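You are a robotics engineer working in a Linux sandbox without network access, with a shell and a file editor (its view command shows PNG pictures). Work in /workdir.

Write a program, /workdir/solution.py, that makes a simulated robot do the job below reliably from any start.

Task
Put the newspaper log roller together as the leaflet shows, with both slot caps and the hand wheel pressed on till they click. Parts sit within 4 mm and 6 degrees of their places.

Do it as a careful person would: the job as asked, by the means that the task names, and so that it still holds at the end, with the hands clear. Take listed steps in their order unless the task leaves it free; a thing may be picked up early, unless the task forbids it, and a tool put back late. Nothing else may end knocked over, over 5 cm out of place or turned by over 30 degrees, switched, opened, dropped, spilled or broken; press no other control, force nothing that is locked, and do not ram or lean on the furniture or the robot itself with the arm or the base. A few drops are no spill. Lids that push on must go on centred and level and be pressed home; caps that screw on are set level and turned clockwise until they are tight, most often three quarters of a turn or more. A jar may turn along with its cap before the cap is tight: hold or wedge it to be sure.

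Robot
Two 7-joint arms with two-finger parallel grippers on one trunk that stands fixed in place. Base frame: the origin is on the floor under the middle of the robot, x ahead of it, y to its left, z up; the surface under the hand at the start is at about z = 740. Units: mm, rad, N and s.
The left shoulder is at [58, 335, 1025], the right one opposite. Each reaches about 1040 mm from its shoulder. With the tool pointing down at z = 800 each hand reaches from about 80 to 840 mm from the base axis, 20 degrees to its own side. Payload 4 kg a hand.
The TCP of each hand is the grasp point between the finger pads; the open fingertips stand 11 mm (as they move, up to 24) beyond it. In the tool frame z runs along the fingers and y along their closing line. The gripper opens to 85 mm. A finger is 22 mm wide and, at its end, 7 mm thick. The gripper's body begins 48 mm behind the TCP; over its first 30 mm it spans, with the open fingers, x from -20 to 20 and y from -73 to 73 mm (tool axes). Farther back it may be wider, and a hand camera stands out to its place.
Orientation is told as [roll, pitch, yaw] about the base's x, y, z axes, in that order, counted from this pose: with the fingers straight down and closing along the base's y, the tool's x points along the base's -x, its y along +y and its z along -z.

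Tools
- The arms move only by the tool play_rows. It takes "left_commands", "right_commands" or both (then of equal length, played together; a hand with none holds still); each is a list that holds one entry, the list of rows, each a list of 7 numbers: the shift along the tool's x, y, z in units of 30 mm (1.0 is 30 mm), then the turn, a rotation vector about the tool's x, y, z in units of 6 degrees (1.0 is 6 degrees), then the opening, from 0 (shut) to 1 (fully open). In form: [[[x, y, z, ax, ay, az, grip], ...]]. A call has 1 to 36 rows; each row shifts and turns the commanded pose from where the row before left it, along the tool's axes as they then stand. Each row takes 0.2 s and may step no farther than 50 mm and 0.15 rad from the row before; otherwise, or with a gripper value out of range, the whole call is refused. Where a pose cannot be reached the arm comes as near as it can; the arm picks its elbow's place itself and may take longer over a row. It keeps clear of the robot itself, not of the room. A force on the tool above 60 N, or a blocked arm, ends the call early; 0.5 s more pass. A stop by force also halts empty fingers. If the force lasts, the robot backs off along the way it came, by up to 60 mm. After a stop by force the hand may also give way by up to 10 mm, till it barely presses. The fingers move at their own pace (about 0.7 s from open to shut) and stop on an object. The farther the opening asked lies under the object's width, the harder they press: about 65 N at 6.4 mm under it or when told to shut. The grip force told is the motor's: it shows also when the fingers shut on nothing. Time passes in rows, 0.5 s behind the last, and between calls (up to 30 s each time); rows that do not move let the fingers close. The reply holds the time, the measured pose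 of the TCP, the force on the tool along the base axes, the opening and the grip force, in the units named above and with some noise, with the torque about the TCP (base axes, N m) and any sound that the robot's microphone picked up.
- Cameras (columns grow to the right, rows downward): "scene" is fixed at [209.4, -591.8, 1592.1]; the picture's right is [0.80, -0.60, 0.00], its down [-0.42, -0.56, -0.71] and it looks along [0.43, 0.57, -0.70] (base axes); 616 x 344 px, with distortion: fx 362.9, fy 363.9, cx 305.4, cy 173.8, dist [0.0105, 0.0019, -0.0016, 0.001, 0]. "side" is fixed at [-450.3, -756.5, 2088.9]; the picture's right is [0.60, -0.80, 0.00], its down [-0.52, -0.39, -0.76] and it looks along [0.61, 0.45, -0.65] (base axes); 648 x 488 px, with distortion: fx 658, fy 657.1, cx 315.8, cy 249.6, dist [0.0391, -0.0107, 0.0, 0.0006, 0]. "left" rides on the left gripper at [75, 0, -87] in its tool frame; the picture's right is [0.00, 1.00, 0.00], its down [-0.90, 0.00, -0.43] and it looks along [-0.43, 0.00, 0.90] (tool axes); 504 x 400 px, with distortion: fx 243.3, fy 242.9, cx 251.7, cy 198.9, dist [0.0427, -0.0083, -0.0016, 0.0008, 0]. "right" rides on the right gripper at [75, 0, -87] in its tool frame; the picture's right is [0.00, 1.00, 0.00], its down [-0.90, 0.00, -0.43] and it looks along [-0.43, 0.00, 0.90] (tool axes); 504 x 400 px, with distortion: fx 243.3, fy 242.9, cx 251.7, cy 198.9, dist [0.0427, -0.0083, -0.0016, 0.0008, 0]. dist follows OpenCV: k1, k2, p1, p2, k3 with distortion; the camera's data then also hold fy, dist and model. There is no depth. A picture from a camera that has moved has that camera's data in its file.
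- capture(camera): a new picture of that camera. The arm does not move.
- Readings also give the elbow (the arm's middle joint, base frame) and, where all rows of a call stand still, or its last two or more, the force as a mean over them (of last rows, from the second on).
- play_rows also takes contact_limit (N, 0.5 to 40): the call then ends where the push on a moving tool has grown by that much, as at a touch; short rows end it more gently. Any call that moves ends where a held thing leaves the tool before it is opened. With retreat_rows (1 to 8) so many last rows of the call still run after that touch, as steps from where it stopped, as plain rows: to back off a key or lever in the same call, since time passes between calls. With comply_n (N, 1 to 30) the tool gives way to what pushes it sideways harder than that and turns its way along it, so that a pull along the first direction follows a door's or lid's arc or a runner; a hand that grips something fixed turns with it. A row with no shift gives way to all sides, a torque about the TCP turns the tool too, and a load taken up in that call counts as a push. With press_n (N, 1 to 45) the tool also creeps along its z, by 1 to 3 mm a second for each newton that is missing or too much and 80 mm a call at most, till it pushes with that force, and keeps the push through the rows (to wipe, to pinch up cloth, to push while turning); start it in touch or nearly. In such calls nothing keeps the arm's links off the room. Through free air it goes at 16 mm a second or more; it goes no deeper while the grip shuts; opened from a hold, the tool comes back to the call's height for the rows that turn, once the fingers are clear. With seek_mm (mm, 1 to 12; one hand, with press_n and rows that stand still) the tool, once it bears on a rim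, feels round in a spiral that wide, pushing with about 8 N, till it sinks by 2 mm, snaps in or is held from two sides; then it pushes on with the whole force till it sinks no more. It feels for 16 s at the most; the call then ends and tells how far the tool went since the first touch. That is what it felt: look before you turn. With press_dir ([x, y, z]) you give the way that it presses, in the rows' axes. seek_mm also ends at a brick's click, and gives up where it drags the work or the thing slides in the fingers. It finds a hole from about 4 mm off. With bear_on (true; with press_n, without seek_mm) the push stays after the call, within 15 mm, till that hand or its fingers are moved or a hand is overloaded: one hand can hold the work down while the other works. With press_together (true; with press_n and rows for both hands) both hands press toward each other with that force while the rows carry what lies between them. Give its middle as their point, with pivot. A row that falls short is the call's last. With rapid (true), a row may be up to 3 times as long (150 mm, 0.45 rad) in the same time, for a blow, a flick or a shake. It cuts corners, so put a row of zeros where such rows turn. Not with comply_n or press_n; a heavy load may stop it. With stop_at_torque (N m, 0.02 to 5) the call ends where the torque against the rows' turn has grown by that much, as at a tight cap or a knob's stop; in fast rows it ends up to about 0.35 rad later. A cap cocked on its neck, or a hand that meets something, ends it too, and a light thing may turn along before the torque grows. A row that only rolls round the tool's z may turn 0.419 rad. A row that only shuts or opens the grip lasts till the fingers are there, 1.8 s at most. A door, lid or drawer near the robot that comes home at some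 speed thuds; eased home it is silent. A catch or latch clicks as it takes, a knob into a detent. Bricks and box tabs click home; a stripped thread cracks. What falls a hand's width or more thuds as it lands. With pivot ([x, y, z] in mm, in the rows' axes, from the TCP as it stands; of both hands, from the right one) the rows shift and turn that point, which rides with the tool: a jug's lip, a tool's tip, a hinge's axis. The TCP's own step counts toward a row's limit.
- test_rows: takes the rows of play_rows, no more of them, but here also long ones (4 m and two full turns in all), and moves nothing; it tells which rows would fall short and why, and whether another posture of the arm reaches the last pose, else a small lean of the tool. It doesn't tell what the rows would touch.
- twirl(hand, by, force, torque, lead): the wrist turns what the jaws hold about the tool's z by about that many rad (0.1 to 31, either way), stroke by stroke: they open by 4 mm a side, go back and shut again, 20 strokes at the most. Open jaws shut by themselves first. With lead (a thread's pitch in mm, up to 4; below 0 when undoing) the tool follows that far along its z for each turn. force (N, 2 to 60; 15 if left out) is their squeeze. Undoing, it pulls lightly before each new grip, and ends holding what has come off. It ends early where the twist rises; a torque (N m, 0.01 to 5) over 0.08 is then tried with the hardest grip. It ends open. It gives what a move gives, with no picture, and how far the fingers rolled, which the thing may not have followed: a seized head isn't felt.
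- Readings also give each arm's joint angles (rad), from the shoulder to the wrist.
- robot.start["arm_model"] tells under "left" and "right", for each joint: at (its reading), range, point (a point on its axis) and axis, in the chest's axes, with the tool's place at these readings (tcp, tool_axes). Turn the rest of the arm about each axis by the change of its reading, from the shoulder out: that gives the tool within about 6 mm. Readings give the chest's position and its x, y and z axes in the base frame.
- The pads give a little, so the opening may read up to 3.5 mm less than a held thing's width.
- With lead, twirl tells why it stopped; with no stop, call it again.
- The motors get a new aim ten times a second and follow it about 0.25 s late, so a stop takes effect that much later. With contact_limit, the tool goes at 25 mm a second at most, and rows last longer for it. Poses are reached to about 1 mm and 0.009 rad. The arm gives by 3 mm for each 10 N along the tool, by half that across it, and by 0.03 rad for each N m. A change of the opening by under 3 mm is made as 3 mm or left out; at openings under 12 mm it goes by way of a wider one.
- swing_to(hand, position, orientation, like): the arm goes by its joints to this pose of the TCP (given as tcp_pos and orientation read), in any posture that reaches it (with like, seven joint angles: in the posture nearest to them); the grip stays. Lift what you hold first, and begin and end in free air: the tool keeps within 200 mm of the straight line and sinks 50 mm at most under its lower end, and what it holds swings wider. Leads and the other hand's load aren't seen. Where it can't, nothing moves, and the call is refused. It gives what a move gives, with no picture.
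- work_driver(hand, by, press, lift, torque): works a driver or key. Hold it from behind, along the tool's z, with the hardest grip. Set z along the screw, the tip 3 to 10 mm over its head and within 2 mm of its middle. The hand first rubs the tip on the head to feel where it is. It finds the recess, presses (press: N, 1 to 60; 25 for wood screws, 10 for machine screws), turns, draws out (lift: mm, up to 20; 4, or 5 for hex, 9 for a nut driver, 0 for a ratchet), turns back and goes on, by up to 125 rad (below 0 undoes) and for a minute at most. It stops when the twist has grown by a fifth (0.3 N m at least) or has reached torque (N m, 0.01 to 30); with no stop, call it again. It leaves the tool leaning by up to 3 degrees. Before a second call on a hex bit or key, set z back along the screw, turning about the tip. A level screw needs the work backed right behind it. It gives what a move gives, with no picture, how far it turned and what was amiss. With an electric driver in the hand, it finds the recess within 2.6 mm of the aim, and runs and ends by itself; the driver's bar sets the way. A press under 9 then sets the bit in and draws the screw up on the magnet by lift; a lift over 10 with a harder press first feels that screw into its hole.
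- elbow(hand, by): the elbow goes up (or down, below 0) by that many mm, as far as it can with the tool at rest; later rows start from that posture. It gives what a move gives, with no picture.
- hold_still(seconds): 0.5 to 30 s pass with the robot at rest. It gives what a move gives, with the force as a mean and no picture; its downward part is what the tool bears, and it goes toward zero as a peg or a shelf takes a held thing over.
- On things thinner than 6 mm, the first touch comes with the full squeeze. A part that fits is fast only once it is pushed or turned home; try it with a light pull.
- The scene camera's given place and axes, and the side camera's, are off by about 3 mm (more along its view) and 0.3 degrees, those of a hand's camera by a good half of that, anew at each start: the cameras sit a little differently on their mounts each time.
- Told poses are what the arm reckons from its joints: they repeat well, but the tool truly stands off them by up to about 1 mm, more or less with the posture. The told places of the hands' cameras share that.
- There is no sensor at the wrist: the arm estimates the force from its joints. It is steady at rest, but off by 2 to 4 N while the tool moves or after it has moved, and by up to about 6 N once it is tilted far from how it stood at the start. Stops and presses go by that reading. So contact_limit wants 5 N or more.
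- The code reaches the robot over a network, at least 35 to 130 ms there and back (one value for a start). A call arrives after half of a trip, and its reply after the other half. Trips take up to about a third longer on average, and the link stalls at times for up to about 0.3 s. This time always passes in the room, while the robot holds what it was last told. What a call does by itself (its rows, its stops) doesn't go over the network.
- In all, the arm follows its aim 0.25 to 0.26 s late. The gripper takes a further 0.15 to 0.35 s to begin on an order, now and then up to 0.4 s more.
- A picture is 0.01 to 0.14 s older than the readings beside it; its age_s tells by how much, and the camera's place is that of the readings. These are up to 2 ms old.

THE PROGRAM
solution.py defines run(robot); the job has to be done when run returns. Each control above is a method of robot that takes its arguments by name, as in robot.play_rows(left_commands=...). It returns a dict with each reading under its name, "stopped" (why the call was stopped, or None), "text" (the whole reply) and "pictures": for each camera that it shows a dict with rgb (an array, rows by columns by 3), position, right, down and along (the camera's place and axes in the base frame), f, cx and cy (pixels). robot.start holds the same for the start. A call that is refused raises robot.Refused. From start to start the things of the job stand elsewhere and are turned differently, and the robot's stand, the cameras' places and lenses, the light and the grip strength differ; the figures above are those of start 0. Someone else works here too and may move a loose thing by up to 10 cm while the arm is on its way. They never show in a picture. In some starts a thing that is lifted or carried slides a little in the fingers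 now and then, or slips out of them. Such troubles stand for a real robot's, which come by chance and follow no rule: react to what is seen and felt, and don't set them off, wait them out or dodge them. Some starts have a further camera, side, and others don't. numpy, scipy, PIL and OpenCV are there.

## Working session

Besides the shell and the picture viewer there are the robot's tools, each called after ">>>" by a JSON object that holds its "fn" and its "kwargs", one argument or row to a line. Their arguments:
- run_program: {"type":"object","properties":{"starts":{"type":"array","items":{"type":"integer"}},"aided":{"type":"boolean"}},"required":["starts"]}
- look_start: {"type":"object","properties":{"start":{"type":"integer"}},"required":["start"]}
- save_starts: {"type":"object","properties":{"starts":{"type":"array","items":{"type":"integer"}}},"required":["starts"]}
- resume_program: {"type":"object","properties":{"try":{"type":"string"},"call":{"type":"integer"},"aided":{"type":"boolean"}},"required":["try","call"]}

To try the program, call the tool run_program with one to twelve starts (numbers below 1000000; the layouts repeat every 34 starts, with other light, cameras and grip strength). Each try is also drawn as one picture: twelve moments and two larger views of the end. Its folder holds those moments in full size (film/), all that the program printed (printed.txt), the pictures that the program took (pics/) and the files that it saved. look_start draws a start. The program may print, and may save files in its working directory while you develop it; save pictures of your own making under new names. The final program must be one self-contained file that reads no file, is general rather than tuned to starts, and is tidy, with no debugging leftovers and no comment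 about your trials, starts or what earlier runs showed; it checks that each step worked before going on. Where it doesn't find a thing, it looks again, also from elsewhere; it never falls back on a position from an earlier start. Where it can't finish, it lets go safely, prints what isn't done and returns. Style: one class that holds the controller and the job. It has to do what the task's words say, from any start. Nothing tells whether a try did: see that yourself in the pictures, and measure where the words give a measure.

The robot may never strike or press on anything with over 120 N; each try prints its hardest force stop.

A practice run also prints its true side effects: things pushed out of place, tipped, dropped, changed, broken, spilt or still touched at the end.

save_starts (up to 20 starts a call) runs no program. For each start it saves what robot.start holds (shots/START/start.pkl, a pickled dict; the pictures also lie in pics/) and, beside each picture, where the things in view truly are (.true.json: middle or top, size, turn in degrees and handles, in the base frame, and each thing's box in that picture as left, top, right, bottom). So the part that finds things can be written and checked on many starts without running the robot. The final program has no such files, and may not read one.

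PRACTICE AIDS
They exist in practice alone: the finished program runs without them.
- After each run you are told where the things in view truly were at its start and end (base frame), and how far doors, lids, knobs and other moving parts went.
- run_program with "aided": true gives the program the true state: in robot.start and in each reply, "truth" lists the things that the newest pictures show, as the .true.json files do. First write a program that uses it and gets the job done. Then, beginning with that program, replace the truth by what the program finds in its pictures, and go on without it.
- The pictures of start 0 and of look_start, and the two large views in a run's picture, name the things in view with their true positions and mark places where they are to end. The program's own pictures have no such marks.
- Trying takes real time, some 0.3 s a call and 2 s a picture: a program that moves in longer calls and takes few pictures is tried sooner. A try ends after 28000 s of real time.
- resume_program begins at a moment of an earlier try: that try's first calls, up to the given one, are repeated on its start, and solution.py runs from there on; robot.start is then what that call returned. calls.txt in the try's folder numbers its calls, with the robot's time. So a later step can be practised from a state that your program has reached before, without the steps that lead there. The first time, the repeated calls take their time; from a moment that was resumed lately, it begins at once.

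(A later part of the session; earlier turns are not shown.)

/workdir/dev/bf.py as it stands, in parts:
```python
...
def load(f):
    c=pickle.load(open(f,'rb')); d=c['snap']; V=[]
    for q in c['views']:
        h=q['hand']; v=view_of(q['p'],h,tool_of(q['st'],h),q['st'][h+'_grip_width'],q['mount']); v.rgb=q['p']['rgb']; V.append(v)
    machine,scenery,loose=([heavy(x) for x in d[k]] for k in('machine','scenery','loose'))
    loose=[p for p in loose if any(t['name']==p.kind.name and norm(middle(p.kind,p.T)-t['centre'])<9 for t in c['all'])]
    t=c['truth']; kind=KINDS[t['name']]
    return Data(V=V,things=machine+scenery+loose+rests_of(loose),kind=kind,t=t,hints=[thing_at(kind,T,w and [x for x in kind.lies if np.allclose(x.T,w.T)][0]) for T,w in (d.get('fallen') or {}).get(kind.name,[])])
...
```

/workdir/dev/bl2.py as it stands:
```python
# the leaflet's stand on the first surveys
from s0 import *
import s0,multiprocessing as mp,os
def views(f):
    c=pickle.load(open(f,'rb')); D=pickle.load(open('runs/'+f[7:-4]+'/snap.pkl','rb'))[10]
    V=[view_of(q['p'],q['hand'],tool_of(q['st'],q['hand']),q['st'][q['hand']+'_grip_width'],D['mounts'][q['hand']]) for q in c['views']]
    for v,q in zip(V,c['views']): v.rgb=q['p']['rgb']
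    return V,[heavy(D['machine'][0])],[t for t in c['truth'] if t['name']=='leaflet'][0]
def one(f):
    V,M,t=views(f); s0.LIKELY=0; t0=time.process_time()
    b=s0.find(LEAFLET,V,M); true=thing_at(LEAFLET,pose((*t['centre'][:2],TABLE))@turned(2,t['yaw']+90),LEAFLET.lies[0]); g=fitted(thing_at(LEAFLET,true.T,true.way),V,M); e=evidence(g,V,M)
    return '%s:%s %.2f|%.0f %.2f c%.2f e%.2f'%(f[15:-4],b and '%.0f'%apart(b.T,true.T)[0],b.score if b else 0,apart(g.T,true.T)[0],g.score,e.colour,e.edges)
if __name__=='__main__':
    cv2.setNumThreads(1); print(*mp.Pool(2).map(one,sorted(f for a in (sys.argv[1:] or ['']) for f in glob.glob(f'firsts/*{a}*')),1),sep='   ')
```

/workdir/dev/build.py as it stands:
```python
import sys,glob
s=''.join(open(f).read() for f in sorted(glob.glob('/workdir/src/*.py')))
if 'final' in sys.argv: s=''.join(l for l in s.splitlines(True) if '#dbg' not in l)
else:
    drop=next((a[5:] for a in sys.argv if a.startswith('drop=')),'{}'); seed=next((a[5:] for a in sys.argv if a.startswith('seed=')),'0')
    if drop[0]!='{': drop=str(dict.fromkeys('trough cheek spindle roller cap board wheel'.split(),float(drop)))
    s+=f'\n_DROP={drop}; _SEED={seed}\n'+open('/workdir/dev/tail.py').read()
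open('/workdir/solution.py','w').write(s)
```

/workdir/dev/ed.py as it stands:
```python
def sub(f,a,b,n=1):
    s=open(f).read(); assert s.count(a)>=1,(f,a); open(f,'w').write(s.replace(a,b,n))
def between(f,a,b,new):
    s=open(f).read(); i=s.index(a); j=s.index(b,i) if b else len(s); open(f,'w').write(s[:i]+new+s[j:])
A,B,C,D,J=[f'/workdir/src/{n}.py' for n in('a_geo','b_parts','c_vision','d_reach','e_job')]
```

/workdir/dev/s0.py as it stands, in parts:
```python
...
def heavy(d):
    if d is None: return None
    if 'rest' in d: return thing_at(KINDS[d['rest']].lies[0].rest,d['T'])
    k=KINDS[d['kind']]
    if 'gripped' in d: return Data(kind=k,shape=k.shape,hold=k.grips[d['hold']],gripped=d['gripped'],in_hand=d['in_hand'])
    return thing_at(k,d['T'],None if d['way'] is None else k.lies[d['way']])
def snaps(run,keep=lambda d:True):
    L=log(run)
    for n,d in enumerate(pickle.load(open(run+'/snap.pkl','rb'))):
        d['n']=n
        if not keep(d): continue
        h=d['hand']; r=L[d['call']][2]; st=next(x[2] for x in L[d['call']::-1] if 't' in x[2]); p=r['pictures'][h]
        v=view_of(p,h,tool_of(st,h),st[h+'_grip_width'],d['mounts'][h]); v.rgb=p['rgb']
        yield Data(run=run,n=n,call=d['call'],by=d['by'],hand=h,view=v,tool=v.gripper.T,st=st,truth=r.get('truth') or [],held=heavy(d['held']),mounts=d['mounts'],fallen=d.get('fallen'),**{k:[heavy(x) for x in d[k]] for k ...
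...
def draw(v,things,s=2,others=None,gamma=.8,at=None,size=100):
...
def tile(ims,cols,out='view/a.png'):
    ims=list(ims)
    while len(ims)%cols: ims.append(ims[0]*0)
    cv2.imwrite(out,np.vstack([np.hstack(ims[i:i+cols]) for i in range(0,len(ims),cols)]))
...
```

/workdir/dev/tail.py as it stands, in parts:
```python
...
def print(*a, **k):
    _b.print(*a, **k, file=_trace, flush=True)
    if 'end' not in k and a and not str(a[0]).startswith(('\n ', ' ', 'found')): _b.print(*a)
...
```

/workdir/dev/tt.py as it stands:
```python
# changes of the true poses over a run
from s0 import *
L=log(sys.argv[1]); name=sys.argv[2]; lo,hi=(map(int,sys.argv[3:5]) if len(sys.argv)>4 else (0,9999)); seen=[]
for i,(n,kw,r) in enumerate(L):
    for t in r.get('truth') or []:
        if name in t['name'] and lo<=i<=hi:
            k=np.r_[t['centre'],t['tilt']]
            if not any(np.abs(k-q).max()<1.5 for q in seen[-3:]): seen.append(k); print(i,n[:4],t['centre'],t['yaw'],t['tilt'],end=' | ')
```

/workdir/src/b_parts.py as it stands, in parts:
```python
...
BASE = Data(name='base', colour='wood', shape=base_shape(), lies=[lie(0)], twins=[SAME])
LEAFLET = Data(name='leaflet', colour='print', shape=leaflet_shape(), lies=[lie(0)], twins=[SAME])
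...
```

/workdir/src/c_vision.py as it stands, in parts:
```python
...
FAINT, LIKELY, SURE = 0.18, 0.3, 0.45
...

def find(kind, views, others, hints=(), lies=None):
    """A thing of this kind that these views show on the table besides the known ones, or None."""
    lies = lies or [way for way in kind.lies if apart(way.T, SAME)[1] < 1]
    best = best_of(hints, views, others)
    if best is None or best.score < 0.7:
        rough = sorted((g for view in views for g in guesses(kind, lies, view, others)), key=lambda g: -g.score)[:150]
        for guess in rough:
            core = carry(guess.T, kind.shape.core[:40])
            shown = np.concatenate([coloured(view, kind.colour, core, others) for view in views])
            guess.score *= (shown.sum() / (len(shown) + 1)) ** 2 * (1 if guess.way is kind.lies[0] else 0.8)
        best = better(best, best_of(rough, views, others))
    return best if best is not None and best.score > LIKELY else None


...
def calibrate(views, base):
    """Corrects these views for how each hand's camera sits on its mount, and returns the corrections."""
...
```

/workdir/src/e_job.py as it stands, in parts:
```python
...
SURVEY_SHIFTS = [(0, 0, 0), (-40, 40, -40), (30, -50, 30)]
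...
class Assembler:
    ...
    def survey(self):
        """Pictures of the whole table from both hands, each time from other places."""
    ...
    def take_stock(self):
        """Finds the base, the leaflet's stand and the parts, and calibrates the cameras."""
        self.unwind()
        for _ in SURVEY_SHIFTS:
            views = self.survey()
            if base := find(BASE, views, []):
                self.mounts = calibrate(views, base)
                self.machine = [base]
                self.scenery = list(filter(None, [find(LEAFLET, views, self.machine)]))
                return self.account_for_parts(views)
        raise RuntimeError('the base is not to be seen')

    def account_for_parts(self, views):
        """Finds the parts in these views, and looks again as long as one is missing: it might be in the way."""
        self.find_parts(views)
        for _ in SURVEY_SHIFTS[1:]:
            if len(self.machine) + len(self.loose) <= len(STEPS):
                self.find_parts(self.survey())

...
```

```bash
cd /workdir && cp -r src /tmp/src_v7
cd dev && python3 - <<'E'
from ed import *
sub(C,'def find(kind, views, others, hints=(), lies=None):','def find(kind, views, others, hints=(), lies=None, least=LIKELY):')
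sub(C,"    return best if best is not None and best.score > LIKELY else None","    return best if best and best.score > least else None")
between(J,"        for _ in SURVEY_SHIFTS:\n            views = self.survey()\n            if base","    def account_for_parts",'''        for _ in SURVEY_SHIFTS:
            views = self.survey()
            if not self.machine and (base := find(BASE, views, [])):
                self.mounts = calibrate(views, base)
                self.machine = [base]
            if self.machine and (leaflet := find(LEAFLET, views, self.machine, least=FAINT)):
                self.scenery = [leaflet]
                break
        if not self.machine:
            raise RuntimeError('the base is not to be seen')
        self.account_for_parts(views)

''')
E
cd .. && sed -i 's/b=s0.find(LEAFLET,V,M)/b=s0.find(LEAFLET,V,M,least=0)/' dev/bl2.py && python3 dev/build.py && awk 'length>120 && !/#dbg/ {print FILENAME": "FNR}' src/*.py; cat dev/s0.py | head -30; time python3 dev/bl2.py
```

```text
# snapshots of a run, as objects
import sys,time,glob; sys.path.insert(0,'dev')
from logs import *
exec(''.join(open(f'src/{n}.py').read() for n in ('a_geo','b_parts','c_vision','d_reach','e_job')))
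np.set_printoptions(suppress=True,precision=1,linewidth=200)
KINDS={k.name:k for k in (TROUGH,CHEEK,WHEEL,ROLLER,SPINDLE,BOARD,CAP,BASE,LEAFLET)}
def tool_of(st,h):
    T=pose(st[h+'_tcp_pos']); T[:3,:3]=Rotation.from_euler('xyz',st[h+'_orientation']).as_matrix(); return T@DOWN
def heavy(d):
    if d is None: return None
    if 'rest' in d: return thing_at(KINDS[d['rest']].lies[0].rest,d['T'])
    k=KINDS[d['kind']]
    if 'gripped' in d: return Data(kind=k,shape=k.shape,hold=k.grips[d['hold']],gripped=d['gripped'],in_hand=d['in_hand'])
    return thing_at(k,d['T'],None if d['way'] is None else k.lies[d['way']])
def snaps(run,keep=lambda d:True):
    L=log(run)
    for n,d in enumerate(pickle.load(open(run+'/snap.pkl','rb'))):
        d['n']=n
        if not keep(d): continue
        h=d['hand']; r=L[d['call']][2]; st=next(x[2] for x in L[d['call']::-1] if 't' in x[2]); p=r['pictures'][h]
        v=view_of(p,h,tool_of(st,h),st[h+'_grip_width'],d['mounts'][h]); v.rgb=p['rgb']
        yield Data(run=run,n=n,call=d['call'],by=d['by'],hand=h,view=v,tool=v.gripper.T,st=st,truth=r.get('truth') or [],held=heavy(d['held']),mounts=d['mounts'],fallen=d.get('fallen'),**{k:[heavy(x) for x in d[k]] for k in('machine','scenery','loose')})
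def middle(kind,T): return carry(T,(0,-14,0) if kind is SPINDLE else (0,0,0))
def true_of(s,kind,T):
    c=[t for t in s.truth if t['name']==kind.name]
    return min(c,key=lambda t:norm(t['centre']-middle(kind,T))) if c else None
def true_base(s): 
    p=s.machine[0].T[:3,3]; return np.array([round((p[0]-640)/50)*50+640,round(p[1]/50)*50,740.])
def draw(v,things,s=2,others=None,gamma=.8,at=None,size=100):
    im=cv2.resize(v.rgb[...,::-1],None,fx=s,fy=s,interpolation=cv2.INTER_CUBIC); im=(255*(im/255)**gamma).astype(np.uint8)
t13:1 0.39|1 0.39 c0.90 e0.46   t17:2 0.33|0 0.31 c0.82 e0.40   t20:1 0.39|0 0.44 c0.97 e0.47   t14:3 0.46|0 0.43 c0.92 e0.50   t23:1 0.40|1 0.42 c0.96 e0.46   t25:4 0.28|1 0.43 c0.90 e0.51   t24:1 0.32|1 0.36 c0.83 e0.46   t26:1 0.38|1 0.39 c0.93 e0.44   t27:1 0.34|1 0.31 c0.86 e0.38   t28:0 0.39|1 0.39 c0.89 e0.47   t29:2 0.33|0 0.44 c0.92 e0.51   t31:0 0.38|0 0.35 c0.84 e0.45   t32:2 0.39|0 0.38 c0.92 e0.43   t33:1 0.39|1 0.37 c0.85 e0.47   t22:2 0.23|1 0.34 c0.93 e0.38   t29:4 0.34|2 0.43 c0.86 e0.53   t33:1 0.34|1 0.38 c0.89 e0.46   t19:2 0.32|1 0.30 c0.88 e0.37   t21:4 0.23|2 0.33 c0.92 e0.39   t22:2 0.23|1 0.31 c0.90 e0.37   t3:2 0.42|2 0.41 c0.95 e0.46   t7:2 0.43|1 0.41 c0.92 e0.47   t34:2 0.29|1 0.40 c0.96 e0.44   t35:1 0.32|1 0.33 c0.94 e0.36   t36:3 0.36|2 0.32 c0.93 e0.37   t38:3 0.32|2 0.45 c0.96 e0.49   t43:2 0.37|2 0.34 c0.92 e0.39   t44:0 0.33|1 0.35 c0.86 e0.44   t49:2 0.36|2 0.35 c0.92 e0.41   t51:0 0.42|0 0.42 c0.95 e0.47   t39:0 0.42|1 0.42 c0.91 e0.50   t40:2 0.40|0 0.38 c0.93 e0.43   t42:3 0.43|2 0.40 c0.88 e0.48   t45:2 0.29|1 0.45 c0.96 e0.49   t46:1 0.33|0 0.36 c0.96 e0.40   t64:1 0.41|1 0.41 c0.92 e0.47   t47:1 0.37|1 0.38 c0.91 e0.44   t48:1 0.41|1 0.42 c0.93 e0.48   t50:1 0.43|1 0.43 c0.88 e0.52   t52:5 0.25|1 0.35 c0.94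 e0.40   t53:2 0.34|2 0.36 c0.97 e0.40   t54:3 0.37|2 0.40 c0.97 e0.43
real	2m8.078s
user	4m7.315s
sys	0m1.849s
```

>>> {"fn": "run_program", "kwargs": {
  "starts": [102,103,104,105,106,107,108,109],
  "aided": true
}}

```text
start 102: the program ran to its end; ended at 460 s after 266 calls; force stops 0; side effects: none; picture: runs/029_start102/film.png
truly, at the start (base frame, mm): side cheek middle [817.0, 378.0, 808.0], turned -101.0 degrees; side cheek middle [807.0, 327.0, 808.0], turned -101.0 degrees; water trough middle [556.0, 242.0, 754.0], turned -3.0 degrees; feed board middle [442.0, 436.0, 746.0], turned -74.0 degrees; winding spindle middle [538.0, -191.0, 759.0], turned -101.0 degrees; pressure roller middle [515.0, -243.0, 764.0], turned -101.0 degrees; slot cap middle [689.0, 222.0, 748.0], turned 75.0 degrees; slot cap middle [429.0, 72.0, 748.0], turned -61.0 degrees; hand wheel middle [735.0, -398.0, 772.0], turned -11.0 degrees; shaft rest middle [520.0, -216.0, 752.0], turned -101.0 degrees; leaflet middle [895.0, -99.0, 873.0], turned -94.0 degrees; wheel rest middle [734.0, -405.0, 749.0], turned -101.0 degrees
truly, at the end (base frame, mm): side cheek middle [640.0, 112.0, 818.0], turned -90.0 degrees; side cheek middle [640.0, -112.0, 818.0], turned -90.0 degrees; water trough middle [640.0, 1.0, 772.0], turned -90.0 degrees; feed board middle [580.0, 0.0, 809.0], turned -90.0 degrees; winding spindle middle [640.0, -13.0, 820.0], turned 180.0 degrees; pressure roller middle [640.0, 0.0, 846.0], turned 0.0 degrees; slot cap middle [640.0, 112.0, 876.0], turned 90.0 degrees; slot cap middle [640.0, -112.0, 876.0], turned -90.0 degrees; hand wheel middle [640.0, -150.0, 820.0], turned 0.0 degrees
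The log roller is put together.
cpu 52.7 calls 267 pictures 62

start 103: the program ran to its end; ended at 1111 s after 576 calls; force stops 0; side effects: none; picture: runs/029_start103/film.png
truly, at the start (base frame, mm): side cheek middle [741.0, 420.0, 808.0], turned -104.0 degrees; side cheek middle [729.0, 370.0, 808.0], turned -104.0 degrees; water trough middle [453.0, 8.0, 754.0], turned 52.0 degrees; feed board middle [806.0, 249.0, 746.0], turned 175.0 degrees; winding spindle middle [552.0, -230.0, 759.0], turned -92.0 degrees; pressure roller middle [537.0, -286.0, 764.0], turned -92.0 degrees; slot cap middle [483.0, 204.0, 748.0], turned -160.0 degrees; slot cap middle [505.0, 328.0, 748.0], turned -169.0 degrees; hand wheel middle [655.0, -387.0, 772.0], turned -29.0 degrees; shaft rest middle [538.0, -258.0, 752.0], turned -92.0 degrees; cheek holder middle [735.0, 395.0, 753.0], turned -104.0 degrees
truly, at the end (base frame, mm): side cheek middle [640.0, 113.0, 818.0], turned -90.0 degrees; side cheek middle [640.0, -112.0, 818.0], turned -90.0 degrees; water trough middle [639.0, 1.0, 772.0], turned 90.0 degrees; feed board middle [593.0, 2.0, 804.0], turned 101.0 degrees; winding spindle middle [640.0, -14.0, 820.0], turned -180.0 degrees; pressure roller middle [640.0, 2.0, 846.0], turned 0.0 degrees; slot cap middle [640.0, -112.0, 876.0], turned 90.0 degrees; slot cap middle [640.0, 113.0, 876.0], turned -90.0 degrees; hand wheel middle [655.0, -387.0, 772.0], turned -29.0 degrees; wheel rest middle [652.0, -393.0, 749.0], turned -119.0 degrees
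the slot cap is no longer where it was; looking again
the feed board has left the fingers; looking again
there is no way to take the feed board up; looking again
there is no way to take the feed board up; looking again
there is no way to take the feed board up; looking again
there is no way to take the feed board up; looking again
there is no way to take the feed board up; looking again
there is no way to take the feed board up; looking again
there is no way to take the feed board up; looking again
there is no way to take the feed board up; looking again
there is no way to take the feed board up; looking again
there is no way to take the feed board up; looking again
there is no way to take the feed board up; looking again
Stopped: the feed board could not be fitted. Not done: fitting the feed board, fitting the hand wheel.
cpu 108.4 calls 577 pictures 184

start 104: the program ran to its end; ended at 698 s after 366 calls; force stops 0; side effects: none; picture: runs/029_start104/film.png
truly, at the start (base frame, mm): side cheek middle [786.0, 300.0, 808.0], turned -122.0 degrees; side cheek middle [758.0, 256.0, 808.0], turned -122.0 degrees; water trough middle [414.0, -5.0, 754.0], turned 116.0 degrees; feed board middle [386.0, 271.0, 746.0], turned 93.0 degrees; winding spindle middle [663.0, -295.0, 759.0], turned -85.0 degrees; pressure roller middle [655.0, -352.0, 764.0], turned -85.0 degrees; slot cap middle [693.0, 111.0, 748.0], turned -171.0 degrees; slot cap middle [518.0, 313.0, 748.0], turned -165.0 degrees; hand wheel middle [685.0, -514.0, 772.0], turned -33.0 degrees; shaft rest middle [653.0, -324.0, 752.0], turned -85.0 degrees
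truly, at the end (base frame, mm): side cheek middle [640.0, 12.0, 818.0], turned -90.0 degrees; side cheek middle [640.0, -212.0, 818.0], turned -90.0 degrees; water trough middle [640.0, -100.0, 772.0], turned 90.0 degrees; feed board middle [580.0, -100.0, 809.0], turned 90.0 degrees; winding spindle middle [640.0, -114.0, 820.0], turned -180.0 degrees; pressure roller middle [640.0, -100.0, 846.0], turned 0.0 degrees; slot cap middle [640.0, -212.0, 876.0], turned -90.0 degrees; slot cap middle [640.0, 12.0, 876.0], turned -90.0 degrees; hand wheel middle [640.0, -251.0, 820.0], turned 0.0 degrees; wheel rest middle [682.0, -520.0, 749.0], turned -122.0 degrees
the water trough is no longer where it was; looking again
the winding spindle is no longer where it was; looking again
the winding spindle is no longer where it was; looking again
The log roller is put together.
cpu 62.3 calls 367 pictures 92

start 105: the program ran to its end; ended at 509 s after 269 calls; force stops 0; side effects: none; picture: runs/029_start105/film.png
truly, at the start (base frame, mm): side cheek middle [719.0, 362.0, 808.0], turned -113.0 degrees; side cheek middle [699.0, 315.0, 808.0], turned -113.0 degrees; water trough middle [442.0, 239.0, 754.0], turned 60.0 degrees; feed board middle [572.0, 446.0, 746.0], turned 173.0 degrees; winding spindle middle [659.0, -178.0, 759.0], turned -100.0 degrees; pressure roller middle [637.0, -231.0, 764.0], turned -100.0 degrees; slot cap middle [782.0, 180.0, 748.0], turned 85.0 degrees; slot cap middle [763.0, 558.0, 748.0], turned -177.0 degrees; hand wheel middle [562.0, -330.0, 772.0], turned -27.0 degrees; shaft rest middle [642.0, -204.0, 752.0], turned -100.0 degrees; wheel rest middle [558.0, -337.0, 749.0], turned -117.0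 degrees
truly, at the end (base frame, mm): side cheek middle [640.0, 162.0, 818.0], turned -90.0 degrees; side cheek middle [640.0, -62.0, 818.0], turned -90.0 degrees; water trough middle [639.0, 50.0, 772.0], turned 90.0 degrees; feed board middle [580.0, 50.0, 809.0], turned 90.0 degrees; winding spindle middle [640.0, 37.0, 820.0], turned -180.0 degrees; pressure roller middle [640.0, 50.0, 846.0], turned 0.0 degrees; slot cap middle [640.0, -62.0, 876.0], turned 90.0 degrees; slot cap middle [640.0, 162.0, 876.0], turned 90.0 degrees; hand wheel middle [640.0, -100.0, 820.0], turned 0.0 degrees; wheel rest middle [558.0, -337.0, 749.0], turned -117.0 degrees
The log roller is put together.
cpu 52.5 calls 270 pictures 60

start 106: the program ran to its end; ended at 490 s after 267 calls; force stops 0; side effects: none; picture: runs/029_start106/film.png
truly, at the start (base frame, mm): side cheek middle [692.0, 413.0, 808.0], turned -122.0 degrees; side cheek middle [664.0, 369.0, 808.0], turned -122.0 degrees; water trough middle [625.0, 208.0, 754.0], turned 6.0 degrees; feed board middle [756.0, 288.0, 746.0], turned 180.0 degrees; winding spindle middle [530.0, -198.0, 759.0], turned -104.0 degrees; pressure roller middle [504.0, -249.0, 764.0], turned -104.0 degrees; slot cap middle [793.0, 432.0, 748.0], turned 28.0 degrees; slot cap middle [498.0, 484.0, 748.0], turned 105.0 degrees; hand wheel middle [705.0, -405.0, 772.0], turned -17.0 degrees; shaft rest middle [510.0, -222.0, 752.0], turned -104.0 degrees; cheek holder middle [678.0, 391.0, 753.0], turned -122.0 degrees; leaflet middle [883.0, -11.0, 873.0], turned -99.0 degrees; wheel rest middle [703.0, -412.0, 749.0], turned -107.0 degrees
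truly, at the end (base frame, mm): side cheek middle [640.0, 112.0, 818.0], turned -90.0 degrees; side cheek middle [640.0, -112.0, 818.0], turned -90.0 degrees; water trough middle [640.0, 0.0, 772.0], turned -90.0 degrees; feed board middle [580.0, 0.0, 809.0], turned 90.0 degrees; winding spindle middle [640.0, -13.0, 820.0], turned -180.0 degrees; pressure roller middle [640.0, 0.0, 846.0], turned 0.0 degrees; slot cap middle [640.0, 113.0, 876.0], turned 90.0 degrees; slot cap middle [640.0, -112.0, 876.0], turned 90.0 degrees; hand wheel middle [641.0, -150.0, 820.0], turned 0.0 degrees
The log roller is put together.
cpu 51.8 calls 268 pictures 60

start 107: the program ran to its end; ended at 641 s after 352 calls; force stops 0; side effects: none; picture: runs/029_start107/film.png
truly, at the start (base frame, mm): side cheek middle [666.0, 366.0, 808.0], turned -118.0 degrees; side cheek middle [642.0, 320.0, 808.0], turned -118.0 degrees; water trough middle [824.0, 113.0, 754.0], turned 95.0 degrees; feed board middle [543.0, 519.0, 746.0], turned -74.0 degrees; winding spindle middle [683.0, -166.0, 759.0], turned -104.0 degrees; pressure roller middle [656.0, -217.0, 764.0], turned -104.0 degrees; slot cap middle [775.0, 278.0, 748.0], turned 91.0 degrees; slot cap middle [482.0, 157.0, 748.0], turned -40.0 degrees; hand wheel middle [619.0, -325.0, 772.0], turned -24.0 degrees; shaft rest middle [663.0, -190.0, 752.0], turned -104.0 degrees; wheel rest middle [616.0, -331.0, 749.0], turned -114.0 degrees; cheek holder middle [654.0, 343.0, 753.0], turned -118.0 degrees
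truly, at the end (base frame, mm): side cheek middle [690.0, 163.0, 818.0], turned -90.0 degrees; side cheek middle [690.0, -62.0, 818.0], turned -90.0 degrees; water trough middle [691.0, 50.0, 772.0], turned 90.0 degrees; feed board middle [630.0, 50.0, 809.0], turned 90.0 degrees; winding spindle middle [690.0, 37.0, 820.0], turned -180.0 degrees; pressure roller middle [690.0, 50.0, 847.0], turned 0.0 degrees; slot cap middle [690.0, 163.0, 876.0], turned 90.0 degrees; slot cap middle [690.0, -62.0, 876.0], turned -90.0 degrees; hand wheel middle [691.0, -100.0, 820.0], turned 0.0 degrees
the left hand did not arrive (stopped in row 8 (left hand): the force on the tool changed by as much as was asked; the commanded pose now lies on the row's line, as far along as the tool got); looking again
the feed board has left the fingers; looking again
The log roller is put together.
cpu 62.6 calls 353 pictures 91

start 108: the program ran to its end; ended at 747 s after 393 calls; force stops 1, the hardest at 60 N; side effects: none; picture: runs/029_start108/film.png
truly, at the start (base frame, mm): side cheek middle [609.0, 444.0, 808.0], turned -88.0 degrees; side cheek middle [611.0, 392.0, 808.0], turned -88.0 degrees; water trough middle [682.0, 227.0, 754.0], turned 6.0 degrees; feed board middle [667.0, 300.0, 746.0], turned 0.0 degrees; winding spindle middle [606.0, -215.0, 759.0], turned -96.0 degrees; pressure roller middle [587.0, -270.0, 764.0], turned -96.0 degrees; slot cap middle [499.0, 256.0, 748.0], turned 9.0 degrees; slot cap middle [388.0, 382.0, 748.0], turned 122.0 degrees; hand wheel middle [678.0, -374.0, 772.0], turned 8.0 degrees; cheek holder middle [610.0, 418.0, 753.0], turned -88.0 degrees; shaft rest middle [590.0, -242.0, 752.0],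 turned -96.0 degrees
truly, at the end (base frame, mm): side cheek middle [640.0, 112.0, 818.0], turned -90.0 degrees; side cheek middle [640.0, -112.0, 818.0], turned -90.0 degrees; water trough middle [640.0, 0.0, 772.0], turned -90.0 degrees; feed board middle [580.0, 0.0, 809.0], turned -90.0 degrees; winding spindle middle [640.0, -14.0, 820.0], turned 180.0 degrees; pressure roller middle [640.0, -1.0, 846.0], turned 0.0 degrees; slot cap middle [640.0, -112.0, 876.0], turned -90.0 degrees; slot cap middle [640.0, 112.0, 876.0], turned 90.0 degrees; hand wheel middle [640.0, -151.0, 820.0], turned 0.0 degrees; cheek holder middle [610.0, 418.0, 753.0], turned -88.0 degrees
the side cheek has left the fingers; looking again
the winding spindle has left the fingers; looking again
the slot cap has left the fingers; looking again
The log roller is put together.
cpu 74.5 calls 394 pictures 108

start 109: the program ran to its end; ended at 449 s after 256 calls; force stops 0; side effects: none; picture: runs/029_start109/film.png
truly, at the start (base frame, mm): side cheek middle [769.0, 529.0, 808.0], turned -102.0 degrees; side cheek middle [759.0, 478.0, 808.0], turned -102.0 degrees; water trough middle [553.0, 284.0, 754.0], turned -175.0 degrees; feed board middle [656.0, 392.0, 746.0], turned -6.0 degrees; winding spindle middle [549.0, -113.0, 759.0], turned -81.0 degrees; pressure roller middle [545.0, -170.0, 764.0], turned -81.0 degrees; slot cap middle [603.0, 487.0, 748.0], turned -134.0 degrees; slot cap middle [626.0, 608.0, 748.0], turned 111.0 degrees; hand wheel middle [529.0, -305.0, 772.0], turned 28.0 degrees; shaft rest middle [541.0, -143.0, 752.0], turned -81.0 degrees; wheel rest middle [533.0, -311.0, 749.0], turned -62.0 degrees
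truly, at the end (base frame, mm): side cheek middle [640.0, 212.0, 818.0], turned -90.0 degrees; side cheek middle [640.0, -12.0, 818.0], turned -90.0 degrees; water trough middle [641.0, 100.0, 772.0], turned 90.0 degrees; feed board middle [580.0, 100.0, 809.0], turned -90.0 degrees; winding spindle middle [640.0, 86.0, 820.0], turned -180.0 degrees; pressure roller middle [640.0, 98.0, 846.0], turned -180.0 degrees; slot cap middle [640.0, -13.0, 876.0], turned -90.0 degrees; slot cap middle [640.0, 212.0, 876.0], turned 90.0 degrees; hand wheel middle [641.0, -51.0, 820.0], turned 0.0 degrees; wheel rest middle [534.0, -310.0, 749.0], turned -62.0 degrees
The log roller is put together.
cpu 50.5 calls 257 pictures 60
```

```bash
cd /workdir && python3 dev/tt.py runs/029_start103 "feed board" | tail -30; grep -n "feed board\|TROUBLE\|found\|load" runs/029_start103/trace.txt | tail -50 | cut -c1-260; ls runs/029_start103 runs/029_start103/film | head -40
```

```text
0 star [806.0, 249.0, 746.0] 175.0 0 | 220 play [806.0, 249.0, 771.0] 175.0 0 | 221 play [480.0, 340.0, 785.0] -150.0 0 | 223 play [480.0, 341.0, 764.0] -150.0 0 | 226 play [480.0, 340.0, 746.0] -150.0 0 | 238 play [480.0, 339.0, 771.0] -150.0 0 | 239 play [579.0, 1.0, 852.0] 90.0 3 | 241 play [580.0, -1.0, 831.0] 90.0 3 | 243 play [580.0, -1.0, 828.0] 90.0 3 | 248 play [593.0, 2.0, 804.0] 101.0 6 | 47:found [('wheel', [656.0, -387.0, 772.0], 0, 0.86), ('board', [806.0, 248.0, 746.0], 0, 0.97), ('t cap', [505.0, 328.0, 748.0], 0, 0.92), ('t cap', [541.0, 194.0, 748.0], 0, 0.91)]
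51:   load [-1.  -0.2 -0.3] [ 0.1  0.  -0.1] 0.87 drift [-0.4 -0.3  0.5]
52:   load [-0.6 -0.3 -0.6] [ 0.1 -0.  -0.1] 0.97 drift [-0.1 -0.4  0.7]
63:   load [ 0.7 -0.   0.5] [-0. -0. -0.] 0.87 drift [ 0.2 -0.5 -0.6]
64:   load [0.7 0.2 0.5] [-0.1 -0.   0.1] 0.93 drift [ 0.1 -0.8 -0.5]
71:  414 feed board left 4.8 36 62 [ 0. -5. 21.] [ 0.    0.21 -0.98] 1 STOPOVER
73:   load [-1.   0.6  4. ] [-0.2 -0.   0.2] 0.99 drift [ 0.  0. -0.]
74:   load [-0.4  0.4  3.4] [-0.1 -0.1  0.1] 0.99 drift [ 0.  0. -0.]
78:  444 feed board left 5.0 36 62 [  0. -12. -22.] [0. 0. 1.] 1 
80:   load [-1.5 -0.4  5.4] [ 0.2  0.1 -0.1] 0.78 drift [-0.3 -0.6 -0.8]
81:   load [-1.1  0.2  2.4] [-0.1  0.  -0.1] 0.82 drift [-0.3 -0.8 -0.9]
82:   load [-1.5 -0.1  4.4] [0.  0.1 0.2] 0.88 drift [-0.3 -0.3 -0.9]
83:   load [-1.2 -0.   3.4] [ 0.   0.  -0.1] 0.85 drift [-0.4 -0.8 -0.9]
85:the feed board has left the fingers; looking again
86: TROUBLE 465.8 stopped in row 5 (left hand): the held thing left the tool; the commanded pose is now the measured one None 0.0 249
87:found [('wheel', [656.0, -387.0, 772.0], 0, 0.91), ('board', [593.0, 1.0, 805.0], None, 0.51)]
88:there is no way to take the feed board up; looking again
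89: TROUBLE 536.9 None None 85.2 284
90:found [('wheel', [656.0, -387.0, 772.0], 0, 0.87), ('board', [592.0, 2.0, 803.0], None, 0.78)]
91:there is no way to take the feed board up; looking again
92: TROUBLE 593.3 None None 85.2 311
93:found [('wheel', [657.0, -387.0, 772.0], 0, 0.87), ('board', [593.0, 2.0, 805.0], None, 0.92)]
94:there is no way to take the feed board up; looking again
95: TROUBLE 648.4 None None 85.2 339
96:found [('wheel', [656.0, -387.0, 772.0], 0, 0.92), ('board', [593.0, 2.0, 805.0], None, 0.87)]
97:there is no way to take the feed board up; looking again
98: TROUBLE 703.7 None None 84.8 369
99:found [('wheel', [656.0, -387.0, 772.0], 0, 0.84), ('board', [593.0, 2.0, 804.0], None, 0.86)]
100:there is no way to take the feed board up; looking again
101: TROUBLE 759.7 None None 85.2 398
102:found [('wheel', [656.0, -387.0, 772.0], 0, 0.87), ('board', [593.0, 2.0, 805.0], None, 0.91)]
103:there is no way to take the feed board up; looking again
104: TROUBLE 814.1 None None 85.2 426
105:found [('wheel', [656.0, -387.0, 772.0], 0, 0.94), ('board', [593.0, 2.0, 804.0], None, 0.87)]
106:there is no way to take the feed board up; looking again
107: TROUBLE 866.5 None None 85.2 453
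108:found [('wheel', [656.0, -386.0, 772.0], 0, 0.86), ('board', [593.0, 2.0, 804.0], None, 0.84)]
109:there is no way to take the feed board up; looking again
110: TROUBLE 918.3 None None 84.8 479
111:found [('wheel', [656.0, -387.0, 772.0], 0, 0.87), ('board', [593.0, 2.0, 804.0], None, 0.91)]
112:there is no way to take the feed board up; looking again
113: TROUBLE 970.8 None None 85.2 506
114:found [('wheel', [656.0, -387.0, 772.0], 0, 0.9), ('board', [593.0, 2.0, 804.0], None, 0.85)]
115:there is no way to take the feed board up; looking again
116: TROUBLE 1026.0 None None 84.8 534
117:found [('wheel', [656.0, -387.0, 772.0], 0, 0.85), ('board', [593.0, 2.0, 804.0], None, 0.86)]
118:there is no way to take the feed board up; looking again
119: TROUBLE 1077.9 None None 85.2 560
126:RuntimeError: the feed board could not be fitted
128:Stopped: the feed board could not be fitted. Not done: fitting the feed board, fitting the hand wheel.
runs/029_start103:
calls.txt
film
film.png
log.pkl
pics
printed.txt
snap.pkl
solution.py
trace.txt

runs/029_start103/film:
00_0s.png
01_77s.png
02_103s.png
03_158s.png
04_202s.png
05_285s.png
06_358s.png
07_496s.png
08_618s.png
09_850s.png
10_995s.png
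11_1111s.png
```

View /workdir/runs/029_start103/film.png

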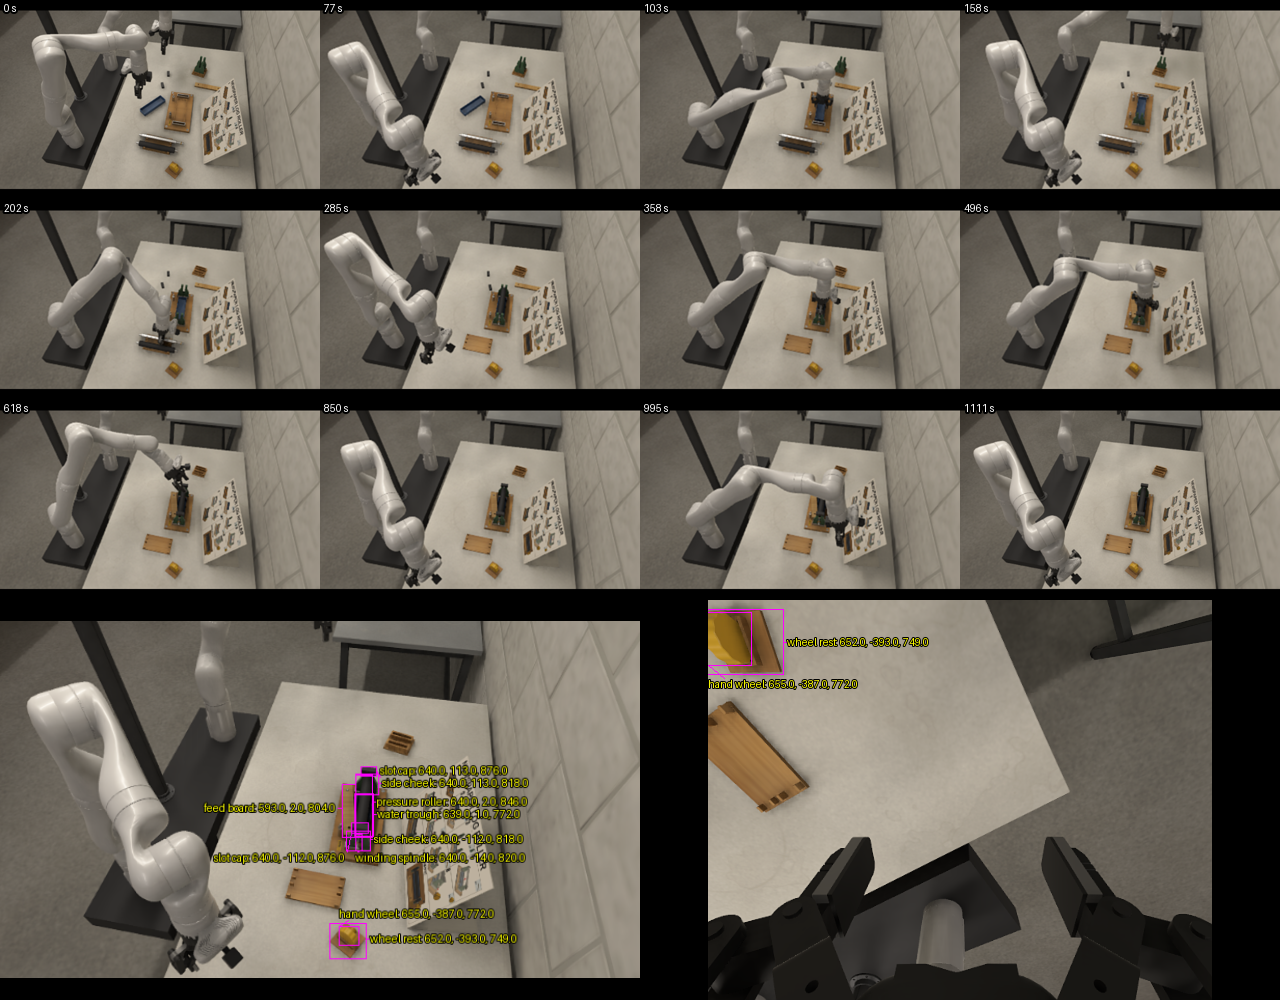

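```bash
cd /workdir && sed -n 76,87p runs/029_start103/trace.txt | cut -c1-250; cat dev/t1.py | head -20; python3 dev/t1.py runs/029_start103 236 250 -a 2>&1 | cut -c1-330; cat dev/logs.py dev/f7.py; sed -n 30,60p dev/s0.py
```

```text
   eased [ 0.7 -0.4 -0.1] [0.4, -1.9, 1.9]

  444 feed board left 5.0 36 62 [  0. -12. -22.] [0. 0. 1.] 1 
   seen 1.0 1.0 [0.6 0.1]   seen 1.0 0.99 [0.2 0. ]
   load [-1.5 -0.4  5.4] [ 0.2  0.1 -0.1] 0.78 drift [-0.3 -0.6 -0.8]
   load [-1.1  0.2  2.4] [-0.1  0.  -0.1] 0.82 drift [-0.3 -0.8 -0.9]
   load [-1.5 -0.1  4.4] [0.  0.1 0.2] 0.88 drift [-0.3 -0.3 -0.9]
   load [-1.2 -0.   3.4] [ 0.   0.  -0.1] 0.85 drift [-0.4 -0.8 -0.9]
   inserted True [ 0.4 -0.6 10.7] [0.8, -0.5, 0.2] None
the feed board has left the fingers; looking again
 TROUBLE 465.8 stopped in row 5 (left hand): the held thing left the tool; the commanded pose is now the measured one None 0.0 249
found [('wheel', [656.0, -387.0, 772.0], 0, 0.91), ('board', [593.0, 1.0, 805.0], None, 0.51)]
# trace of calls with the true pose of the thing nearest the hand, in the tool's frame
from s0 import *
L=log(sys.argv[1]); lo,hi=map(int,sys.argv[2:4]); st=None; h='right'
for i,(n,kw,r) in enumerate(L):
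    if 't' in r: st=r
    h=kw.get('camera') or ('left' if 'left_commands' in kw else 'right' if 'right_commands' in kw else h)
    if not lo<=i<=hi: continue
    T=tool_of(st,h); s=''
    c=[t for t in r.get('truth') or [] if t['name'] in KINDS]
    if c:
        t=min(c,key=lambda t:norm(t['centre']-T[:3,3])); s=f"{t['name']} {carry(inv(T),t['centre']).round(1)} at {t['centre']} yaw {t['yaw']} tilt {t['tilt']}"
    o={k:v for k,v in kw.items() if 'commands' not in k and k not in('camera','press_dir')}
    if n=='capture': print(i,'PIC',s)
    else: print(i,h[0],st['t'],T[:3,3],'w',st[h+'_grip_width'],st[h+'_grip_force'],'F',st[h+'_wrist_force'],o or '',(r.get('stopped') or '')[:70],{k:v for k,v in r.items() if 'sound' in k or 'hear' in k} or '', s if '-a' in sys.argv else '')
236 l 450.9 [491.  345.8 768.3] w 62.0 0.1 F [1.7, -1.5, 1.5]    feed board [-12.4  -0.5  22.3] at [480.0, 340.0, 746.0] yaw -150.0 tilt 0
237 l 452.6 [491.8 345.8 768.1] w 36.0 35.6 F [1.9, -1.7, 2.6]    feed board [-12.3  -0.4  22.1] at [481.0, 340.0, 746.0] yaw -150.0 tilt 0
238 l 453.8 [490.8 345.4 792.6] w 36.0 35.8 F [2.3, -1.9, -0.8]    feed board [-12.6   0.1  21.5] at [480.0, 339.0, 771.0] yaw -150.0 tilt 0
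239 l 459.8 [578.9 -11.7 877.8] w 36.0 35.3 F [1.3, -0.4, -0.2]    feed board [-12.7   0.   25.8] at [579.0, 1.0, 852.0] yaw 90.0 tilt 3
240 PIC feed board [-12.7   0.   25.8] at [579.0, 1.0, 852.0] yaw 90.0 tilt 3
241 l 461.3 [579.3 -13.5 857.5] w 36.0 36.0 F [0.3, -0.7, 1.8]    feed board [-12.4  -0.6  26.5] at [580.0, -1.0, 831.0] yaw 90.0 tilt 3
242 PIC feed board [-12.5  -0.6  25.5] at [580.0, -1.0, 832.0] yaw 90.0 tilt 3
243 l 462.3 [579.3 -13.6 854.2] w 36.0 35.9 F [0.2, 0.1, 1.4]    feed board [-12.5  -0.6  26.2] at [580.0, -1.0, 828.0] yaw 90.0 tilt 3
244 PIC feed board [-12.5  -0.6  26.2] at [580.0, -1.0, 828.0] yaw 90.0 tilt 3
245 l 463.4 [579.5 -13.8 856.7] w 36.0 36.0 F [-0.1, 0.9, 0.4]    feed board [-12.8  -0.4  25.7] at [580.0, -1.0, 831.0] yaw 90.0 tilt 3
246 PIC feed board [-12.8  -0.4  25.7] at [580.0, -1.0, 831.0] yaw 90.0 tilt 3
247 l 464.5 [579.4 -13.7 856.2] w 36.0 35.7 F [-0.1, 0.8, 0.4]    feed board [-12.6  -0.5  26.2] at [580.0, -1.0, 830.0] yaw 90.0 tilt 3
248 l 465.8 [579.9 -14.2 844. ] w 0.0 28.6 F [0.8, -0.5, 0.2] {'contact_limit': 8} stopped in row 5 (left hand): the held thing left the tool; the comman  feed board [-16.1 -13.   40.1] at [593.0, 2.0, 804.0] yaw 101.0 tilt 6
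249 l 467.2 [579.9 -14.1 843.8] w 6.0 0.1 F [0.6, -0.5, 0.3]    feed board [-16.  -13.   39.9] at [593.0, 2.0, 804.0] yaw 101.0 tilt 6
250 l 468.5 [579.8 -13.8 868.9] w 6.0 0.1 F [1.0, -2.1, -1.4]    pressure roller [-15.9 -60.1  23. ] at [640.0, 2.0, 846.0] yaw 0.0 tilt 90
import pickle, numpy as np, cv2, sys
def log(run): return pickle.load(open(f'{run}/log.pkl','rb'))
def shots(run):
    out=[]; st=None
    for i,(n,kw,r) in enumerate(log(run)):
        if 't' in r: st=r
        if n=='capture': out.append((i,kw['camera'],r['pictures'][kw['camera']],st,r.get('truth')))
    return out
def sheet(run,idx=None,out='view/a.png',cols=4,s=1.0,gamma=.8):
    S=shots(run); ims=[]
    for k,(i,h,p,st,_) in enumerate(S):
        if idx is not None and k not in idx: continue
        im=cv2.resize(p['rgb'][...,::-1],None,fx=s,fy=s,interpolation=cv2.INTER_CUBIC); im=(255*(im/255)**gamma).astype(np.uint8)
        cv2.putText(im,f'{k} (call {i}) {h} t={st["t"]}',(5,15),0,.5,(0,0,255),1); ims.append(im)
    while len(ims)%cols: ims.append(ims[0]*0)
    cv2.imwrite(out,np.vstack([np.hstack(ims[i:i+cols]) for i in range(0,len(ims),cols)]))
if __name__=='__main__':
    a=sys.argv; idx=eval(a[2]) if len(a)>2 else None
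    sheet(a[1],idx,cols=int(a[3]) if len(a)>3 else 4,s=float(a[4]) if len(a)>4 else 1)
# sits_right and in-hand measurement of the shafts, against the truth
from s0 import *
import multiprocessing as mp
def one(r):
  out=[]
  try: S=list(snaps(r,lambda d:d['by']=='close_up' and d['machine'][-1].get('kind')==SPINDLE.name or d['by']=='measure_load' and d['held']['kind'] in(SPINDLE.name,ROLLER.name))); D=pickle.load(open(r+'/snap.pkl','rb'))
  except Exception as e: return []
  for s in S:
    others=s.scenery+s.loose
    if s.by=='close_up':
        if D[s.n-1]['by']!='measure_load': continue
        *_,seen=machine=as_seen(s.view,s.machine,others); wanted=seen.T; locate([(s.view,seen)],freedom([seen],None,1.5,1.5),machine+others)
        t=true_of(s,SPINDLE,wanted); out.append('S%s:%.0f/%.2f'%(r[5:8]+r[14:],norm(t['centre']-true_base(s)-(0,-14,80)) if t else -1,evidence(seen,[s.view],machine+others).score*in_place(seen,wanted)))
    else:
        e=[]
        for s.held.doubtful in (False,True):
            p=in_fingers(s.view,s.held,others); t=true_of(s,p.kind,p.T); e.append(norm(middle(p.kind,p.T)-t['centre']-(as_seen(s.view,s.machine,others+[p])[0].T[:3,3]-true_base(s))) if t else -1)
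        out.append(f"H{r[5:8]+r[14:]}:{s.call}{p.kind.name[-7]}:{e[0]:.0f}/{e[1]:.0f}" if max(e)>2.6 else 'ok')
  return out
cv2.setNumThreads(1)
R=sum(mp.Pool(2).map(one,sorted(r for a in sys.argv[1:] for r in glob.glob(f'runs/{a}*')),1),[])
print(*[r for r in R if r[0]=='S']); print(*[r for r in R if r[0]=='H'],R.count('ok'),'ok')
    im=cv2.resize(v.rgb[...,::-1],None,fx=s,fy=s,interpolation=cv2.INTER_CUBIC); im=(255*(im/255)**gamma).astype(np.uint8)
    for t in things:
        P,_,_=edges_in_sight(v,t,things if others is None else others)
        if len(P):
            for u in project(v,P): cv2.circle(im,tuple(np.round(((u+.5)*s-.5)*16).astype(int)),12,(0,0,255),-1,cv2.LINE_AA,4)
    if at is not None:
        x,y=(project(v,np.array([at],float))[0]*s).astype(int); r=size*s; im=np.pad(im,((r,r),(r,r),(0,0)))[max(y,0):max(y,0)+2*r,max(x,0):max(x,0)+2*r]
        im=np.pad(im,((0,2*r-im.shape[0]),(0,2*r-im.shape[1]),(0,0)))
    return np.ascontiguousarray(im)
def label(im,t): cv2.putText(im,t,(4,14),0,.45,(0,255,255),1); return im
def tile(ims,cols,out='view/a.png'):
    ims=list(ims)
    while len(ims)%cols: ims.append(ims[0]*0)
    cv2.imwrite(out,np.vstack([np.hstack(ims[i:i+cols]) for i in range(0,len(ims),cols)]))
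def recalibrated(run,keep):
    """snapshots with the present calibration code applied"""
    S=list(snaps(run,lambda d:d['n']<10 or keep(d))); vs=[s.view for s in S[:10]]; old=S[-1].machine[0].T; base=thing_at(BASE,old,BASE.lies[0])
    fit([(v,base) for v in vs],[lying(base)],[],10); M=calibrate(vs,base)
    for s in S[10:]:
        s.view.T=s.view.T@inv(s.mounts[s.hand])@M[s.hand]; s.mounts=M
        for t,st in zip(s.machine,[Data(T=SAME)]+STEPS): t.T=base.T@st.T
    return S[10:]
```

```bash
cd /workdir && cat dev/p2.py; cat > dev/g1.py <<'E'
from s0 import *
r=sys.argv[1]; S=list(snaps(r,lambda d:d['by']=='close_up' and d['call']>int(sys.argv[2])))[4:8]
print([s.call for s in S])
D=pickle.load(open(r+'/snap.pkl','rb')); d=D[S[-1].n+1]; P=[heavy(x) for x in d['loose']]
for p in P: print(p.kind.name,p.T[:3].round(2))
tile([draw(s.view,s.machine+P[-1:],at=P[-1].T[:3,3],size=140) for s in S],2)
E
python3 dev/g1.py runs/029_start103 250
```

```text
# the planner, offline, on the state at the first survey picture after a given "no way" trouble
from s0 import *
def state(r,call):
    s=next(snaps(r,lambda d:d['call']>call and d['by']=='survey')); A=Assembler(Data(start=log(r)[0][2])); A.machine,A.scenery,A.loose,A.fallen=s.machine,s.scenery,s.loose,s.fallen
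    step=STEPS[len(A.machine)-1]; base=A.machine[0].T; return A,Data(**{**vars(step),'T':base@step.T,'way':base[:3,:3]@step.way})
if __name__=='__main__':
  for r in sorted(r for a in sys.argv[1:] for r in glob.glob(f'runs/{a}*')):
    T=open(r+'/trace.txt').read().split('\n')
    for a,b in zip(T,T[1:]):
        if 'no way' in a:
            try: A,goal=state(r,int(b.split()[-1]))
            except (StopIteration,FileNotFoundError): continue
            p=[p for p in A.loose if p.kind is goal.kind][0]; t0=time.process_time()
            try: plan=A.choose(goal); res=f'{plan.hand} cost {plan.cost:.1f} open {plan.opening} stop {bool(plan.goal.lie)}'
            except RuntimeError as e: res='NO WAY'
            print(r[5:],b.split()[-1],p.kind.name,(p.T[:3,3]-A.machine[0].T[:3,3]).round(),p.T[:3,1].round(2),p.way and [w is p.way for w in p.kind.lies].index(True),res,round(time.process_time()-t0,1))
[]Traceback (most recent call last):
  File "/workdir/dev/g1.py", line 4, in <module>
    D=pickle.load(open(r+'/snap.pkl','rb')); d=D[S[-1].n+1]; P=[heavy(x) for x in d['loose']]
                                                 ~^^^^
IndexError: list index out of range
```

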